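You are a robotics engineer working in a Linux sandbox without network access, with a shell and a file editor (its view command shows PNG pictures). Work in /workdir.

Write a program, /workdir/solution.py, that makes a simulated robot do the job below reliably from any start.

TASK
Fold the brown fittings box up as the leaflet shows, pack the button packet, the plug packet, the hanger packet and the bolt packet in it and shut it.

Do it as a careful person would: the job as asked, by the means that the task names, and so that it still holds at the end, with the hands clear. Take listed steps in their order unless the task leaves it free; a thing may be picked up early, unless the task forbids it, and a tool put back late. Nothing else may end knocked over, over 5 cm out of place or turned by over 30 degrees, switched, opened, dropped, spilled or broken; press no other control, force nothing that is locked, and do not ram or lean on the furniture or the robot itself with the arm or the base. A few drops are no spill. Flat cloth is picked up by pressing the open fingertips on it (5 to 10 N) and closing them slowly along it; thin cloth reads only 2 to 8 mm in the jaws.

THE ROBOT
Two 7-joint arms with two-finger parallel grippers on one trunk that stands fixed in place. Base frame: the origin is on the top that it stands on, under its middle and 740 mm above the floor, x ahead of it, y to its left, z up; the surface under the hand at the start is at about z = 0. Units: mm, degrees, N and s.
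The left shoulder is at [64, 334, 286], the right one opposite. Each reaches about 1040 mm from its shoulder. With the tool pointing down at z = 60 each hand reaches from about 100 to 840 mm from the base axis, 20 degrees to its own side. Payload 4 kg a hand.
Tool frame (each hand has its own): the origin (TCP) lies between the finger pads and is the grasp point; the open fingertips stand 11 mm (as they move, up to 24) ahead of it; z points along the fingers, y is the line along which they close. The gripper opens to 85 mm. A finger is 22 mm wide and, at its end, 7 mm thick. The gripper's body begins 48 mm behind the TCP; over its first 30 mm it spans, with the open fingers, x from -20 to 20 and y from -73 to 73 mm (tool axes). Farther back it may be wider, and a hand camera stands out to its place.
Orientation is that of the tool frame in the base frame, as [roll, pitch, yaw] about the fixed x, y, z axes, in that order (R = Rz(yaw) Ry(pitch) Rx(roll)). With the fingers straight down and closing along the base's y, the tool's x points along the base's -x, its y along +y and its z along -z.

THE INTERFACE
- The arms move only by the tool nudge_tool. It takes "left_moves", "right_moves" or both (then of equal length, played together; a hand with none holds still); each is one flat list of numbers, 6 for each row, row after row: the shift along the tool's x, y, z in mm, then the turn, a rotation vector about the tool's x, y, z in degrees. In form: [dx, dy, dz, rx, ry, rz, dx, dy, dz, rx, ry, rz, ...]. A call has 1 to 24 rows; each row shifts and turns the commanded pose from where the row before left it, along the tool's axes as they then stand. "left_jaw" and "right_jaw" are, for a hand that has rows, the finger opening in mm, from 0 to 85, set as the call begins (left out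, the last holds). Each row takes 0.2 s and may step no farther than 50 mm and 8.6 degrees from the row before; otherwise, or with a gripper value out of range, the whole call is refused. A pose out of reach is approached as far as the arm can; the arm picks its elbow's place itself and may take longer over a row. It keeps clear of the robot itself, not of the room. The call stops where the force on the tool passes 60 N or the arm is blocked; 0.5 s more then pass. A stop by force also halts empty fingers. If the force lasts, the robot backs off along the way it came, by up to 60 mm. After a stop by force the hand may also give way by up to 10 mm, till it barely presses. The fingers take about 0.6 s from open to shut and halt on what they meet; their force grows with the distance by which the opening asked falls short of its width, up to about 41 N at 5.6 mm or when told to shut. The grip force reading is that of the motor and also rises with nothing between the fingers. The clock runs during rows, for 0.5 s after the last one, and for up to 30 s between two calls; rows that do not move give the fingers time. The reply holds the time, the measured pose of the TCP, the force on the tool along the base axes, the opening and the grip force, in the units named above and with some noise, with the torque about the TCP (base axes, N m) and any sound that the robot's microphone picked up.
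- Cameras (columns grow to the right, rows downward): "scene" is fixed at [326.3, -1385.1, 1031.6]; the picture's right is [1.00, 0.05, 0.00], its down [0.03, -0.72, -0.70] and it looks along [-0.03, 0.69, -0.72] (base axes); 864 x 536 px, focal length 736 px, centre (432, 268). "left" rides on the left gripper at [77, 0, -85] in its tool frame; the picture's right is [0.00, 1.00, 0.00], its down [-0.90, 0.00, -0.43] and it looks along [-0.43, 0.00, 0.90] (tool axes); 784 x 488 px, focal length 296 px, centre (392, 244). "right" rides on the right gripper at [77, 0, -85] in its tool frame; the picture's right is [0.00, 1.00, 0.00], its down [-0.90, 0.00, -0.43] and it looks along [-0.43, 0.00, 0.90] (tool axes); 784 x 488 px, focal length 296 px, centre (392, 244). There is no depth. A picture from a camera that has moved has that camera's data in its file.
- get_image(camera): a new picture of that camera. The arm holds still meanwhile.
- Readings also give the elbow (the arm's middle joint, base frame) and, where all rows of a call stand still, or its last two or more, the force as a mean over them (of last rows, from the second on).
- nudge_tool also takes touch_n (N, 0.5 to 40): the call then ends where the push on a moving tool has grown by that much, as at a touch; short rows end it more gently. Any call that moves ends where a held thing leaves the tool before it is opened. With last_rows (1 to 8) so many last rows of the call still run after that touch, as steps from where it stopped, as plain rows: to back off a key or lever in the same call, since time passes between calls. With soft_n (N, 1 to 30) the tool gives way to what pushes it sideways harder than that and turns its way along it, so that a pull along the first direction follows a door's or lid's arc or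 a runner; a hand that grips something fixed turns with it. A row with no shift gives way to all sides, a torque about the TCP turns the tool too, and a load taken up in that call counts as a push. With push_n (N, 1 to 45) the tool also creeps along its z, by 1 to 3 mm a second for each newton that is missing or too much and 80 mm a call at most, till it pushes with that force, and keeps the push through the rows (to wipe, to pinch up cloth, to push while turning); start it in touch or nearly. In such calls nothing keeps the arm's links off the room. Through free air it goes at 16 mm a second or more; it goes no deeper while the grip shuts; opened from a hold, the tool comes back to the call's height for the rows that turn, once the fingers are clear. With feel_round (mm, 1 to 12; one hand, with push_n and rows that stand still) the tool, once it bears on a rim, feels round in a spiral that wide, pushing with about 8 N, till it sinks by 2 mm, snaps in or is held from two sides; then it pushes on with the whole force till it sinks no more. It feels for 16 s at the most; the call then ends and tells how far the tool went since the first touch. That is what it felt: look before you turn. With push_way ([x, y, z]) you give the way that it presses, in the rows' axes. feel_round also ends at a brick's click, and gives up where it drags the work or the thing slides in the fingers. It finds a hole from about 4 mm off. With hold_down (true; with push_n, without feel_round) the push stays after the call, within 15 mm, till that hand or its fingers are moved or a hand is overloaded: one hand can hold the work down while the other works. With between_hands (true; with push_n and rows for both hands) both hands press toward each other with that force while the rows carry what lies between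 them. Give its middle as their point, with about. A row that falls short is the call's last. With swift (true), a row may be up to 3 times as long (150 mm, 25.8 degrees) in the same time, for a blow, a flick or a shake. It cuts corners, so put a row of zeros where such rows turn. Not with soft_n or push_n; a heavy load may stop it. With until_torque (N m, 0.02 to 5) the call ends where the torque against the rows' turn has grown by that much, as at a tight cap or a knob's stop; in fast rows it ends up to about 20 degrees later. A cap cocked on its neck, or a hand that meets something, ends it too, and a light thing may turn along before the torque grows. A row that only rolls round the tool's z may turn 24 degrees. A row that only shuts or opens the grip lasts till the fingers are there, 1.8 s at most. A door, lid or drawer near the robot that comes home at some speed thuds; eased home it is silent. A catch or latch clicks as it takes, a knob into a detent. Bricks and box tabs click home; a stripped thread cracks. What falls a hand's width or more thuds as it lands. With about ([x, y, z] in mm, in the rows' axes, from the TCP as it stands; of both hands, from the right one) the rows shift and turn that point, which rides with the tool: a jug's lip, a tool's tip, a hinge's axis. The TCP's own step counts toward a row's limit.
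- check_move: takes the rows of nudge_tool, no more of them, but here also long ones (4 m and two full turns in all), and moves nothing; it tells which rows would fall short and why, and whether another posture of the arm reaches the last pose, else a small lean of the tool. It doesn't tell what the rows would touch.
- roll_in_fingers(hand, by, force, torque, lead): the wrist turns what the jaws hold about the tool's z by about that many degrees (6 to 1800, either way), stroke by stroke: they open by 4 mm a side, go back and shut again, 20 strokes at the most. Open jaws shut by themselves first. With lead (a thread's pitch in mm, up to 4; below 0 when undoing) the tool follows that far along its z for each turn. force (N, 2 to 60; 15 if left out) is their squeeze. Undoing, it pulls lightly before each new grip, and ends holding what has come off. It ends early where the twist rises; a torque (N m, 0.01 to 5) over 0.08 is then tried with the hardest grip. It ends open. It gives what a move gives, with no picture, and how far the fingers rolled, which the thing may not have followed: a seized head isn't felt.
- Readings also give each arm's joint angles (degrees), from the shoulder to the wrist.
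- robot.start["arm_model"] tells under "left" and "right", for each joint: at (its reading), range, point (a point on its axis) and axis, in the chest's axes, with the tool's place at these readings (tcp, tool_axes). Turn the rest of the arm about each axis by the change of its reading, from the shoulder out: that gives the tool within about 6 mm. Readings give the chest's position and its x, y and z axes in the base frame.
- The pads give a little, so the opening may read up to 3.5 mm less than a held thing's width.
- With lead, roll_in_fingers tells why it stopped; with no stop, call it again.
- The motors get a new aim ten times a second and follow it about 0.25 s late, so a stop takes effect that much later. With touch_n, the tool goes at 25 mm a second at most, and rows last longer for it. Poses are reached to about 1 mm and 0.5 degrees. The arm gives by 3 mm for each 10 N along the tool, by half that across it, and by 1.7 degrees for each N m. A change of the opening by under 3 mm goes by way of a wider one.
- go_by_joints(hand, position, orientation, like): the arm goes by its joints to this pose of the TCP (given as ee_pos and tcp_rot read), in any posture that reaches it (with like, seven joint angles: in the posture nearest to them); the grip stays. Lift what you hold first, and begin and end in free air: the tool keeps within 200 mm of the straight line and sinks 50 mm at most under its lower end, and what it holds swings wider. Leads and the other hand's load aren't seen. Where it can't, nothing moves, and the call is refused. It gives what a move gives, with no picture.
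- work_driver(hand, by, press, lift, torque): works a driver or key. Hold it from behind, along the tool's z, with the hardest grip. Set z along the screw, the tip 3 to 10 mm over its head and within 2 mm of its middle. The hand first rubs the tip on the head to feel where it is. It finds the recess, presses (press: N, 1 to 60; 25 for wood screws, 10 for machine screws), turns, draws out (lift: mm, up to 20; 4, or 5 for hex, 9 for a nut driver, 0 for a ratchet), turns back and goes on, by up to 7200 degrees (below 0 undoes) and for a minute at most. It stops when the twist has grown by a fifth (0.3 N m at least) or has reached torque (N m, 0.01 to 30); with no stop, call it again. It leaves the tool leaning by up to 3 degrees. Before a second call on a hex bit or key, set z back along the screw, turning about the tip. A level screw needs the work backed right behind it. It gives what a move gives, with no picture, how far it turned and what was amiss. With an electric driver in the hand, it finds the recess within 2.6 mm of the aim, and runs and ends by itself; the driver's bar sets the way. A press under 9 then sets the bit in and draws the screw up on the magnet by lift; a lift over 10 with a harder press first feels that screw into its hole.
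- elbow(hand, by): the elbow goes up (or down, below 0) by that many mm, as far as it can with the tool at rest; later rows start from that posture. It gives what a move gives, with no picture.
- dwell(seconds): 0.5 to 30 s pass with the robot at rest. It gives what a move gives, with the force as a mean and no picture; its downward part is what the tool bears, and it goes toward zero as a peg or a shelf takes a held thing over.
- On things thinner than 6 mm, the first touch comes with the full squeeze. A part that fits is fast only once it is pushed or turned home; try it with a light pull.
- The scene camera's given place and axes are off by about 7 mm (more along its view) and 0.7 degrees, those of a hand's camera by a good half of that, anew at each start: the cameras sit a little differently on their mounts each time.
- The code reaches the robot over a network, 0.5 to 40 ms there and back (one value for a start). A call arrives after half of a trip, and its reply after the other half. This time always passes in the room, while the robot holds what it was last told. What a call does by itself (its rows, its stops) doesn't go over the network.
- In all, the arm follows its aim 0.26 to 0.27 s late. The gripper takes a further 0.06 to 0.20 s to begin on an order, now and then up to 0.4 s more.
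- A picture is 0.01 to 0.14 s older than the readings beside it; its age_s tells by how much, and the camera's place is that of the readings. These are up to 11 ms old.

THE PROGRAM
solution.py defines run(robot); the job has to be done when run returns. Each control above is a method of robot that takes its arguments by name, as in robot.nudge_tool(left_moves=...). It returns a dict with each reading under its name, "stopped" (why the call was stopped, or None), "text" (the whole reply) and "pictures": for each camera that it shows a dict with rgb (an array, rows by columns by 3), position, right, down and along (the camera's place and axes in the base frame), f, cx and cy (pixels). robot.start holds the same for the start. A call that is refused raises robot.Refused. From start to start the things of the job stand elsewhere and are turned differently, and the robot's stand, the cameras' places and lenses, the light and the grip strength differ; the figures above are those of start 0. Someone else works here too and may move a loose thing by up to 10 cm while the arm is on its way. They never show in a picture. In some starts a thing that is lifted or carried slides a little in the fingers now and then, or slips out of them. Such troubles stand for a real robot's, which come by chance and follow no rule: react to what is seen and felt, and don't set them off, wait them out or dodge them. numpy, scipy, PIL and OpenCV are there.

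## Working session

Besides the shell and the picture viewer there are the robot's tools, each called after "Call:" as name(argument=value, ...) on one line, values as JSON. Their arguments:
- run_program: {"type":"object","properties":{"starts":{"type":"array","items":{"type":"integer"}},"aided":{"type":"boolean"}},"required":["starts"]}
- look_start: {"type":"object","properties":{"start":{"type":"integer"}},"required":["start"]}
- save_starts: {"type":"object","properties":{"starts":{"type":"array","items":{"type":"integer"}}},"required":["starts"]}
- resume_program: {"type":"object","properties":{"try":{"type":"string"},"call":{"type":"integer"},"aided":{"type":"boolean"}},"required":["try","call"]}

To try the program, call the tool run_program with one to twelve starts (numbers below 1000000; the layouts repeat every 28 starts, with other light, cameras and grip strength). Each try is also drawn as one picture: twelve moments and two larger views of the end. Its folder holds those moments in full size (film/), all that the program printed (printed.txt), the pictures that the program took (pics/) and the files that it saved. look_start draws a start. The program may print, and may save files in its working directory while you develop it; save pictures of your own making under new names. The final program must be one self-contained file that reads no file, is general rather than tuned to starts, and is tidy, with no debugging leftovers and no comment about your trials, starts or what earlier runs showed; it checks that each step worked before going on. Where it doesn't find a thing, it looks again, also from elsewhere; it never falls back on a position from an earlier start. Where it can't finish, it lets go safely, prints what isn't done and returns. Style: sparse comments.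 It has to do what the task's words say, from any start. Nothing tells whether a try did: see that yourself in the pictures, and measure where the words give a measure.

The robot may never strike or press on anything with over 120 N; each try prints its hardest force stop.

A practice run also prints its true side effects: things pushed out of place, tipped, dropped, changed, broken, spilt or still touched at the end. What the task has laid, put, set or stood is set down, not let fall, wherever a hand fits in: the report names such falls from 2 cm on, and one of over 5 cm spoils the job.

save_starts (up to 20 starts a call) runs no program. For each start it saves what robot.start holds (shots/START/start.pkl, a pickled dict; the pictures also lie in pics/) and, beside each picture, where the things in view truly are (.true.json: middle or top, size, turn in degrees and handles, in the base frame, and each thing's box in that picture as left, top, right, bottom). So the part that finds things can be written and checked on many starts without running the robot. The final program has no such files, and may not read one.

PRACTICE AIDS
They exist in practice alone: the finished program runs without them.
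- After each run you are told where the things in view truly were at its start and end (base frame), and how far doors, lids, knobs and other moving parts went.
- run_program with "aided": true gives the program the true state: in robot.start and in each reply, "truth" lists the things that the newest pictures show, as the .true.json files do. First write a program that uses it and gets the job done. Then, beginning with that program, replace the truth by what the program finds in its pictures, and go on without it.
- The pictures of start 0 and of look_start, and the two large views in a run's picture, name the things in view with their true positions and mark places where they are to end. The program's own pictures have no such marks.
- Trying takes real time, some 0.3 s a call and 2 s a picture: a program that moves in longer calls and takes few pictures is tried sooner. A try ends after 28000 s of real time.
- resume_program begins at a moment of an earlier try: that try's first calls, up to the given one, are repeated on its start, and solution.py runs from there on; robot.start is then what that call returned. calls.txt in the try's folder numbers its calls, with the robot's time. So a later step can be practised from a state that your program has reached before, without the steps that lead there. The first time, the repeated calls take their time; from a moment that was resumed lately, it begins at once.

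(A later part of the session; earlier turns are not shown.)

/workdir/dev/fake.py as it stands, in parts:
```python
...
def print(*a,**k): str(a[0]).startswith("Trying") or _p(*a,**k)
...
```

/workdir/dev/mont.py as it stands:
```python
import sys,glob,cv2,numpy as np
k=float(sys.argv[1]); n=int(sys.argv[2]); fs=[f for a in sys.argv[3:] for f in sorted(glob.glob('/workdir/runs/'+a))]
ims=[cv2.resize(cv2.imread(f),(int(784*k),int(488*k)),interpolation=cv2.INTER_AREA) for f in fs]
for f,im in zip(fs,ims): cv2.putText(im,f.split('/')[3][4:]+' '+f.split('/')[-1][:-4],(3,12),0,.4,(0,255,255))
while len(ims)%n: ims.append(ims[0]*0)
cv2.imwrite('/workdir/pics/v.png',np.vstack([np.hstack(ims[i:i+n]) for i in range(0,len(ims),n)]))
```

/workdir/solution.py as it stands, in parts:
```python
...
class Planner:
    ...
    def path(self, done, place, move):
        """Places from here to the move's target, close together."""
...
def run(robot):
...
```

Call:
run_program(starts=[124,125,126,127])

```text
start 124: the program ran to its end; ended at 1336 s after 688 calls; force stops 0; side effects: none; picture: runs/071_start124/film.png
truly, at the start (base frame, mm): brown fittings box middle [239.0, -396.0, 2.0], turned 56.0 degrees; button packet middle [519.0, -648.0, 10.0], turned 167.0 degrees; brown fittings box inside top [238.0, -395.0, 3.0], turned 56.0 degrees; plug packet middle [516.0, -517.0, 9.0], turned 142.0 degrees; hanger packet middle [645.0, -544.0, 9.0], turned -87.0 degrees; bolt packet middle [380.0, -697.0, 9.0], turned 44.0 degrees; box leaflet middle [471.0, -169.0, 133.0], turned -47.0 degrees; brown fittings box inner wall middle [379.0, -489.0, 2.0], turned to -0.0 degrees (shut 90.0, open 0.0); brown fittings box wall top middle [354.0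, -473.0, 2.0], turned to -0.0 degrees (shut 90.0, open 0.0); brown fittings box front wall middle [329.0, -456.0, 2.0], turned to -0.0 degrees (shut 90.0, open 0.0); brown fittings box left front ear middle [266.0, -550.0, 2.0], turned to -0.0 degrees (shut 90.0, open 0.0); brown fittings box right front ear middle [391.0, -362.0, 2.0], turned to -0.0 degrees (shut 90.0, open 0.0); brown fittings box left side middle [176.0, -490.0, 2.0], turned to -0.0 degrees (shut 90.0, open 0.0); brown fittings box right side middle [302.0, -302.0, 2.0], turned to -0.0 degrees (shut 90.0, open 0.0)
truly, at the end (base frame, mm): brown fittings box middle [381.0, -433.0, 2.0], turned -173.0 degrees; button packet middle [424.0, -464.0, 13.0], turned 8.0 degrees; plug packet middle [350.0, -471.0, 12.0], turned -173.0 degrees; hanger packet middle [414.0, -404.0, 12.0], turned -173.0 degrees; bolt packet middle [339.0, -413.0, 12.0], turned -173.0 degrees; brown fittings box lid middle [382.0, -440.0, 55.0], turned to 92.2 degrees (shut 90.0, open 0.0); brown fittings box wall top middle [372.0, -355.0, 55.0], turned to 84.6 degrees (shut 90.0, open 0.0); brown fittings box front wall middle [371.0, -352.0, 28.0], turned to 89.5 degrees (shut 90.0, open 0.0); brown fittings box lid flap middle [373.0, -363.0, 33.0], turned to 87.5 degrees (shut 90.0, open 0.0); brown fittings box inner wall middle [372.0, -359.0, 29.0], turned to 94.6 degrees (shut 90.0, open 0.0); brown fittings box right front ear middle [315.0, -362.0, 28.0], turned to 89.6 degrees (shut 90.0, open 0.0); brown fittings box right lid wing middle [300.0, -446.0, 34.0], turned to 90.6 degrees (shut 90.0, open 0.0); brown fittings box back wall middle [391.0, -515.0, 28.0], turned to 87.6 degrees (shut 90.0, open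 0.0); brown fittings box right side middle [295.0, -443.0, 28.0], turned to 89.5 degrees (shut 90.0, open 0.0); brown fittings box right back ear middle [333.0, -518.0, 28.0], turned to 89.5 degrees (shut 90.0, open 0.0); brown fittings box left back ear middle [447.0, -504.0, 28.0], turned to 89.6 degrees (shut 90.0, open 0.0)
truly, parts that move: brown fittings box inner wall turns from 90 (shut) to 0 (open) degrees: -0 at the start, -0 to 105.4 on the way, 94.6 at the end; brown fittings box wall top turns from 90 (shut) to 0 (open) degrees: -0 at the start, -0 to 97.4 on the way, 84.6 at the end; brown fittings box front wall turns from 90 (shut) to 0 (open) degrees: -0 at the start, -0.1 to 90.6 on the way, 89.5 at the end; brown fittings box left front ear turns from 90 (shut) to 0 (open) degrees: -0 at the start, -0.2 to 128.8 on the way, 89.6 at the end; brown fittings box right front ear turns from 90 (shut) to 0 (open) degrees: -0 at the start, -0 to 130 on the way, 89.6 at the end; brown fittings box left side turns from 90 (shut) to 0 (open) degrees: -0 at the start, -0 to 134.2 on the way, 89.1 at the end; brown fittings box right side turns from 90 (shut) to 0 (open) degrees: -0 at the start, -0 to 133 on the way, 89.5 at the end; brown fittings box right back ear turns from 90 (shut) to 0 (open) degrees: 0 at the start, 0 to 150 on the way, 89.5 at the end
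Trying again: the card's edge slipped off the finger

start 125: the program ran to its end; ended at 1203 s after 636 calls; force stops 0; side effects: none; picture: runs/071_start125/film.png
truly, at the start (base frame, mm): brown fittings box middle [267.0, -236.0, 2.0], turned 66.0 degrees; button packet middle [317.0, -600.0, 10.0], turned 155.0 degrees; brown fittings box inside top [265.0, -236.0, 3.0], turned 66.0 degrees; plug packet middle [266.0, -490.0, 9.0], turned 18.0 degrees; hanger packet middle [563.0, -404.0, 9.0], turned 147.0 degrees; bolt packet middle [475.0, -500.0, 9.0], turned -33.0 degrees; box leaflet middle [497.0, -81.0, 133.0], turned -46.0 degrees; brown fittings box left front ear middle [320.0, -383.0, 2.0], turned to -0.0 degrees (shut 90.0, open 0.0); brown fittings box right front ear middle [411.0, -176.0, 2.0], turned to -0.0 degrees (shut 90.0, open 0.0); brown fittings box inner wall middle [420.0, -304.0, 2.0], turned to -0.0 degrees (shut 90.0, open 0.0); brown fittings box right side middle [313.0, -133.0, 2.0], turned to -0.0 degrees (shut 90.0, open 0.0); brown fittings box wall top middle [393.0, -292.0, 2.0], turned to -0.0 degrees (shut 90.0, open 0.0); brown fittings box front wall middle [366.0, -280.0, 2.0], turned to -0.0 degrees (shut 90.0, open 0.0); brown fittings box left side middle [221.0, -340.0, 2.0], turned to -0.0 degrees (shut 90.0, open 0.0); brown fittings box right back ear middle [214.0, -90.0, 2.0], turned to 0.0 degrees (shut 90.0, open 0.0)
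truly, at the end (base frame, mm): brown fittings box middle [417.0, -344.0, 2.0], turned 127.0 degrees; button packet middle [407.0, -397.0, 13.0], turned 126.0 degrees; brown fittings box inside top [415.0, -345.0, 3.0], turned 127.0 degrees; plug packet middle [368.0, -337.0, 12.0], turned 127.0 degrees; hanger packet middle [457.0, -359.0, 12.0], turned 126.0 degrees; bolt packet middle [414.0, -299.0, 12.0], turned -53.0 degrees; brown fittings box wall top middle [480.0, -298.0, 55.0], turned to 80.4 degrees (shut 90.0, open 0.0); brown fittings box lid middle [411.0, -349.0, 56.0], turned to 91.5 degrees (shut 90.0, open 0.0); brown fittings box lid flap middle [473.0, -303.0, 35.0], turned to 88.1 degrees (shut 90.0, open 0.0); brown fittings box front wall middle [482.0, -296.0, 28.0], turned to 89.5 degrees (shut 90.0, open 0.0); brown fittings box inner wall middle [477.0, -300.0, 30.0], turned to 98.7 degrees (shut 90.0, open 0.0); brown fittings box right front ear middle [445.0, -252.0, 28.0], turned to 89.6 degrees (shut 90.0, open 0.0); brown fittings box left front ear middle [514.0, -344.0, 28.0], turned to 89.6 degrees (shut 90.0, open 0.0); brown fittings box back wall middle [350.0, -394.0, 28.0], turned to 87.6 degrees (shut 90.0, open 0.0); brown fittings box left lid wing middle [463.0, -412.0, 35.0], turned to 90.0 degrees (shut 90.0, open 0.0); brown fittings box left back ear middle [388.0, -437.0, 28.0], turned to 89.7 degrees (shut 90.0, open 0.0)
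truly, parts that move: brown fittings box left front ear turns from 90 (shut) to 0 (open) degrees: -0 at the start, -0 to 129.6 on the way, 89.6 at the end; brown fittings box right front ear turns from 90 (shut) to 0 (open) degrees: -0 at the start, -1.5 to 134.3 on the way, 89.6 at the end; brown fittings box inner wall turns from 90 (shut) to 0 (open) degrees: -0 at the start, -0 to 110.9 on the way, 98.7 at the end; brown fittings box right side turns from 90 (shut) to 0 (open) degrees: -0 at the start, -0 to 135 on the way, 89.6 at the end; brown fittings box wall top turns from 90 (shut) to 0 (open) degrees: -0 at the start, -0.1 to 97 on the way, 80.4 at the end; brown fittings box front wall turns from 90 (shut) to 0 (open) degrees: -0 at the start, -0 to 90.7 on the way, 89.5 at the end; brown fittings box left side turns from 90 (shut) to 0 (open) degrees: -0 at the start, -0 to 132 on the way, 89.2 at the end; brown fittings box right back ear turns from 90 (shut) to 0 (open) degrees: 0 at the start, -1.4 to 151.9 on the way, 89.4 at the end
Trying again: the plug packet isn't between the fingers
Trying again: stopped (right hand): the held thing left the tool; the commanded pose is now the measured one

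start 126: the program ran to its end; ended at 1335 s after 676 calls; force stops 0; side effects: none; picture: runs/071_start126/film.png
truly, at the start (base frame, mm): brown fittings box middle [113.0, -177.0, 2.0], turned -179.0 degrees; button packet middle [188.0, 271.0, 10.0], turned 27.0 degrees; brown fittings box inside top [113.0, -179.0, 3.0], turned -179.0 degrees; plug packet middle [244.0, 72.0, 9.0], turned -180.0 degrees; hanger packet middle [115.0, 110.0, 9.0], turned 52.0 degrees; bolt packet middle [25.0, 240.0, 9.0], turned 155.0 degrees; brown fittings box left front ear middle [224.0, -68.0, 2.0], turned to -0.0 degrees (shut 90.0, open 0.0); brown fittings box left side middle [226.0, -175.0, 2.0], turned to -0.0 degrees (shut 90.0, open 0.0); brown fittings box left back ear middle [228.0, -283.0, 2.0], turned to 0.0 degrees (shut 90.0, open 0.0); brown fittings box front wall middle [111.0, -69.0, 2.0], turned to -0.0 degrees (shut 90.0, open 0.0); brown fittings box wall top middle [110.0, -39.0, 2.0], turned to -0.0 degrees (shut 90.0, open 0.0); brown fittings box inner wall middle [110.0, -10.0, 2.0], turned to -0.0 degrees (shut 90.0, open 0.0)
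truly, at the end (base frame, mm): brown fittings box middle [293.0, 64.0, 2.0], turned 171.0 degrees; button packet middle [322.0, 26.0, 13.0], turned 171.0 degrees; plug packet middle [250.0, 37.0, 12.0], turned -10.0 degrees; hanger packet middle [331.0, 85.0, 12.0], turned 172.0 degrees; bolt packet middle [257.0, 96.0, 12.0], turned 171.0 degrees; brown fittings box wall top middle [306.0, 142.0, 55.0], turned to 84.5 degrees (shut 90.0, open 0.0); brown fittings box lid middle [292.0, 57.0, 53.0], turned to 93.1 degrees (shut 90.0, open 0.0); brown fittings box front wall middle [306.0, 145.0, 28.0], turned to 89.5 degrees (shut 90.0, open 0.0); brown fittings box inner wall middle [305.0, 138.0, 29.0], turned to 94.7 degrees (shut 90.0, open 0.0); brown fittings box lid flap middle [304.0, 134.0, 30.0], turned to 86.7 degrees (shut 90.0, open 0.0); brown fittings box left front ear middle [362.0, 133.0, 28.0], turned to 89.6 degrees (shut 90.0, open 0.0); brown fittings box left lid wing middle [373.0, 47.0, 33.0], turned to 90.2 degrees (shut 90.0, open 0.0); brown fittings box back wall middle [280.0, -17.0, 28.0], turned to 87.7 degrees (shut 90.0, open 0.0); brown fittings box left side middle [379.0, 51.0, 28.0], turned to 89.4 degrees (shut 90.0, open 0.0); brown fittings box right lid wing middle [212.0, 73.0, 33.0], turned to 91.3 degrees (shut 90.0, open 0.0); brown fittings box left back ear middle [337.0, -22.0, 28.0], turned to 89.6 degrees (shut 90.0, open 0.0)
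truly, parts that move: brown fittings box left front ear turns from 90 (shut) to 0 (open) degrees: -0 at the start, -0.1 to 134 on the way, 89.6 at the end; brown fittings box left side turns from 90 (shut) to 0 (open) degrees: -0 at the start, -0 to 134.1 on the way, 89.4 at the end; brown fittings box left back ear turns from 90 (shut) to 0 (open) degrees: 0 at the start, -0.1 to 151.6 on the way, 89.6 at the end; brown fittings box front wall turns from 90 (shut) to 0 (open) degrees: -0 at the start, -0 to 90.9 on the way, 89.5 at the end; brown fittings box wall top turns from 90 (shut) to 0 (open) degrees: -0 at the start, -0.1 to 97.6 on the way, 84.5 at the end; brown fittings box inner wall turns from 90 (shut) to 0 (open) degrees: -0 at the start, -0 to 111.5 on the way, 94.7 at the end; brown fittings box right front ear turns from 90 (shut) to 0 (open) degrees: -0 at the start, -0.3 to 133.6 on the way, 89.6 at the end; brown fittings box right side turns from 90 (shut) to 0 (open) degrees: -0 at the start, -0 to 134.3 on the way, 89.9 at the end
Trying again: stopped (right hand): the held thing left the tool; the commanded pose is now the measured one

start 127: the program ran to its end; ended at 1550 s after 801 calls; force stops 0; side effects: none; picture: runs/071_start127/film.png
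truly, at the start (base frame, mm): brown fittings box middle [81.0, 162.0, 2.0], turned 4.0 degrees; button packet middle [130.0, -134.0, 10.0], turned -22.0 degrees; brown fittings box inside top [81.0, 163.0, 3.0], turned 4.0 degrees; plug packet middle [142.0, -226.0, 9.0], turned -152.0 degrees; hanger packet middle [244.0, -11.0, 9.0], turned -105.0 degrees; bolt packet middle [7.0, -166.0, 9.0], turned -39.0 degrees; box leaflet middle [478.0, 220.0, 133.0], turned -80.0 degrees
truly, at the end (base frame, mm): brown fittings box middle [300.0, -75.0, 2.0], turned 165.0 degrees; button packet middle [324.0, -122.0, 13.0], turned -16.0 degrees; plug packet middle [253.0, -100.0, 12.0], turned -16.0 degrees; hanger packet middle [341.0, -61.0, 12.0], turned -16.0 degrees; bolt packet middle [267.0, -42.0, 12.0], turned -16.0 degrees; brown fittings box wall top middle [321.0, 1.0, 55.0], turned to 86.8 degrees (shut 90.0, open 0.0); brown fittings box lid middle [298.0, -82.0, 54.0], turned to 92.5 degrees (shut 90.0, open 0.0); brown fittings box front wall middle [322.0, 4.0, 28.0], turned to 89.5 degrees (shut 90.0, open 0.0); brown fittings box lid flap middle [319.0, -7.0, 32.0], turned to 87.2 degrees (shut 90.0, open 0.0); brown fittings box inner wall middle [320.0, -3.0, 29.0], turned to 92.4 degrees (shut 90.0, open 0.0); brown fittings box left front ear middle [376.0, -15.0, 28.0], turned to 89.6 degrees (shut 90.0, open 0.0); brown fittings box left lid wing middle [378.0, -101.0, 34.0], turned to 89.7 degrees (shut 90.0, open 0.0); brown fittings box back wall middle [278.0, -155.0, 28.0], turned to 87.6 degrees (shut 90.0, open 0.0); brown fittings box right lid wing middle [221.0, -57.0, 34.0], turned to 91.4 degrees (shut 90.0, open 0.0); brown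 fittings box left side middle [384.0, -98.0, 28.0], turned to 89.5 degrees (shut 90.0, open 0.0); brown fittings box left back ear middle [335.0, -166.0, 28.0], turned to 89.5 degrees (shut 90.0, open 0.0)
truly, parts that move: brown fittings box right front ear turns from 90 (shut) to 0 (open) degrees: -0 at the start, -0.3 to 132.3 on the way, 89.6 at the end; brown fittings box right side turns from 90 (shut) to 0 (open) degrees: -0 at the start, -0 to 134.3 on the way, 89 at the end; brown fittings box inner wall turns from 90 (shut) to 0 (open) degrees: -0 at the start, -0 to 108.6 on the way, 92.4 at the end; brown fittings box wall top turns from 90 (shut) to 0 (open) degrees: -0 at the start, -0 to 98.2 on the way, 86.8 at the end; brown fittings box front wall turns from 90 (shut) to 0 (open) degrees: -0 at the start, -0 to 90.7 on the way, 89.5 at the end; brown fittings box left front ear turns from 90 (shut) to 0 (open) degrees: -0 at the start, -0.4 to 131.5 on the way, 89.6 at the end; brown fittings box left side turns from 90 (shut) to 0 (open) degrees: -0 at the start, -0 to 134.4 on the way, 89.5 at the end; brown fittings box back wall turns from 90 (shut) to 0 (open) degrees: -0 at the start, -0.2 to 90.5 on the way, 87.6 at the end
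Trying again: stopped (left hand): the held thing left the tool; the commanded pose is now the measured one
Trying again: stopped (left hand): the held thing left the tool; the commanded pose is now the measured one
Trying again: stopped (left hand): the held thing left the tool; the commanded pose is now the measured one
Trying again: stopped in row 6 (left hand): the held thing left the tool; the commanded pose is now the measured one
Trying again: stopped (left hand): the held thing left the tool; the commanded pose is now the measured one
```

```bash
cd /workdir && python3 - <<'EOF'
import glob,os,subprocess,collections
a=[]
for s in range(112,128):
    p=sorted(glob.glob(f'runs/07?_start{s}/pics/*.png'),key=lambda f:int(os.path.basename(f).split('_')[0]))
    a+= [p[-9][5:],p[-2][5:]]
subprocess.run(['python3','dev/mont.py','0.3','8']+a)
C=collections.defaultdict(list)
for s in range(100,128):
    for l in open(glob.glob(f'runs/0[67]?_start{s}/printed.txt')[0]):
        k='left/slipped' if 'left the tool' in l or 'packet slipped' in l else 'missed' if "isn't between" in l else l.strip()
        C[k].append(s)
for k,v in C.items(): print(k,len(v),len(set(v)),v)
EOF
cmp solution.py dev/final_069.py && echo same; grep -n 'open(\|truth\|pickle\|note(' solution.py
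```

```text
Trying again: the card's edge slipped off the finger 4 4 [101, 108, 117, 124]
left/slipped 22 13 [102, 104, 104, 106, 107, 107, 111, 116, 116, 118, 118, 119, 119, 120, 122, 125, 126, 127, 127, 127, 127, 127]
missed 5 5 [102, 104, 115, 122, 125]
Trying again: something was in the right hand's way 1 1 [109]
Trying again: the box isn't where it was 3 3 [112, 115, 117]
Trying again: the box wasn't found 1 1 [117]
same
```

View /workdir/pics/v.png

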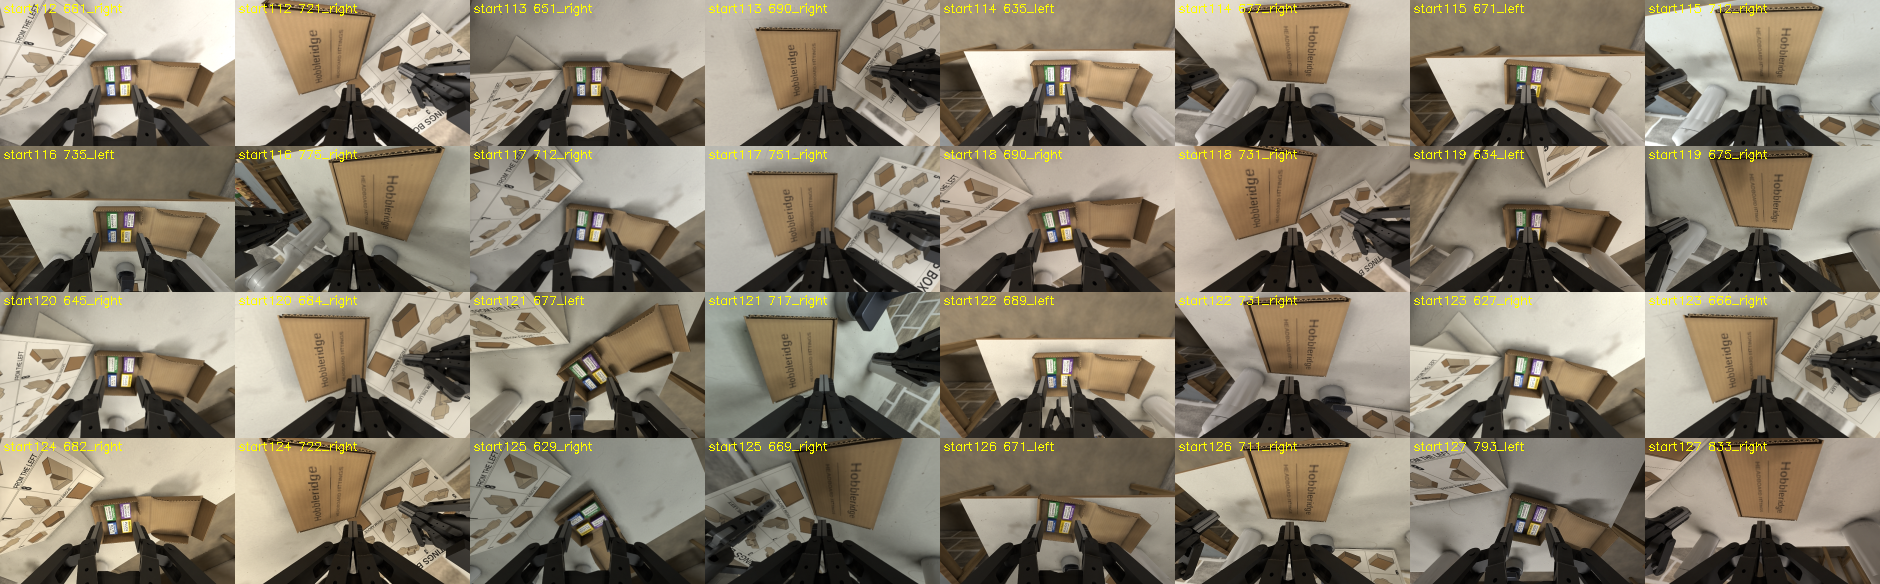

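```bash
cd /workdir && python3 dev/mont.py 0.9 2 '070_start115/pics/671_left.png' '070_start122/pics/689_left.png'
```

```text
(no output)
```

View /workdir/pics/v.png

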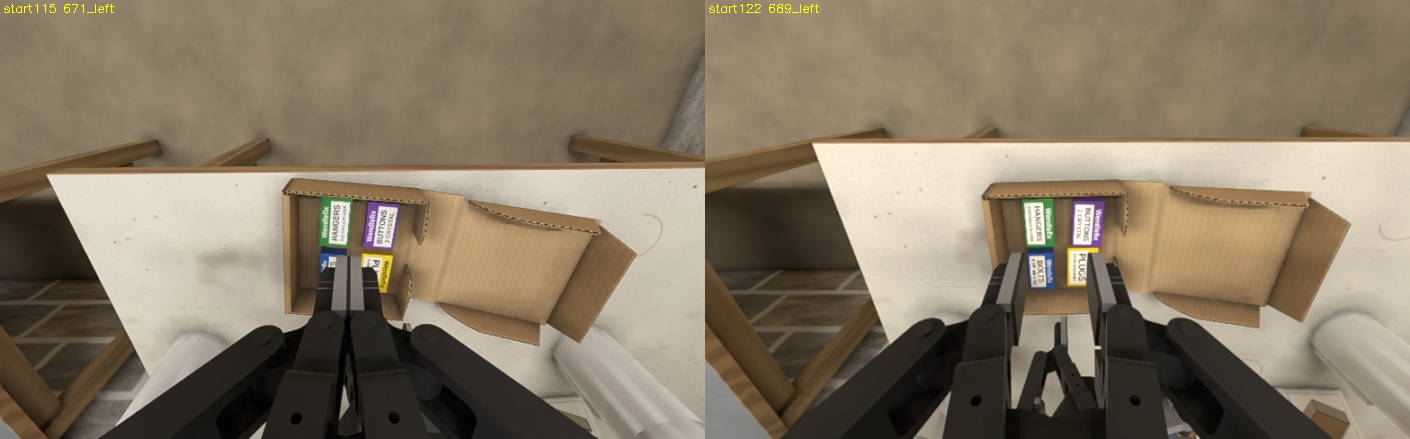

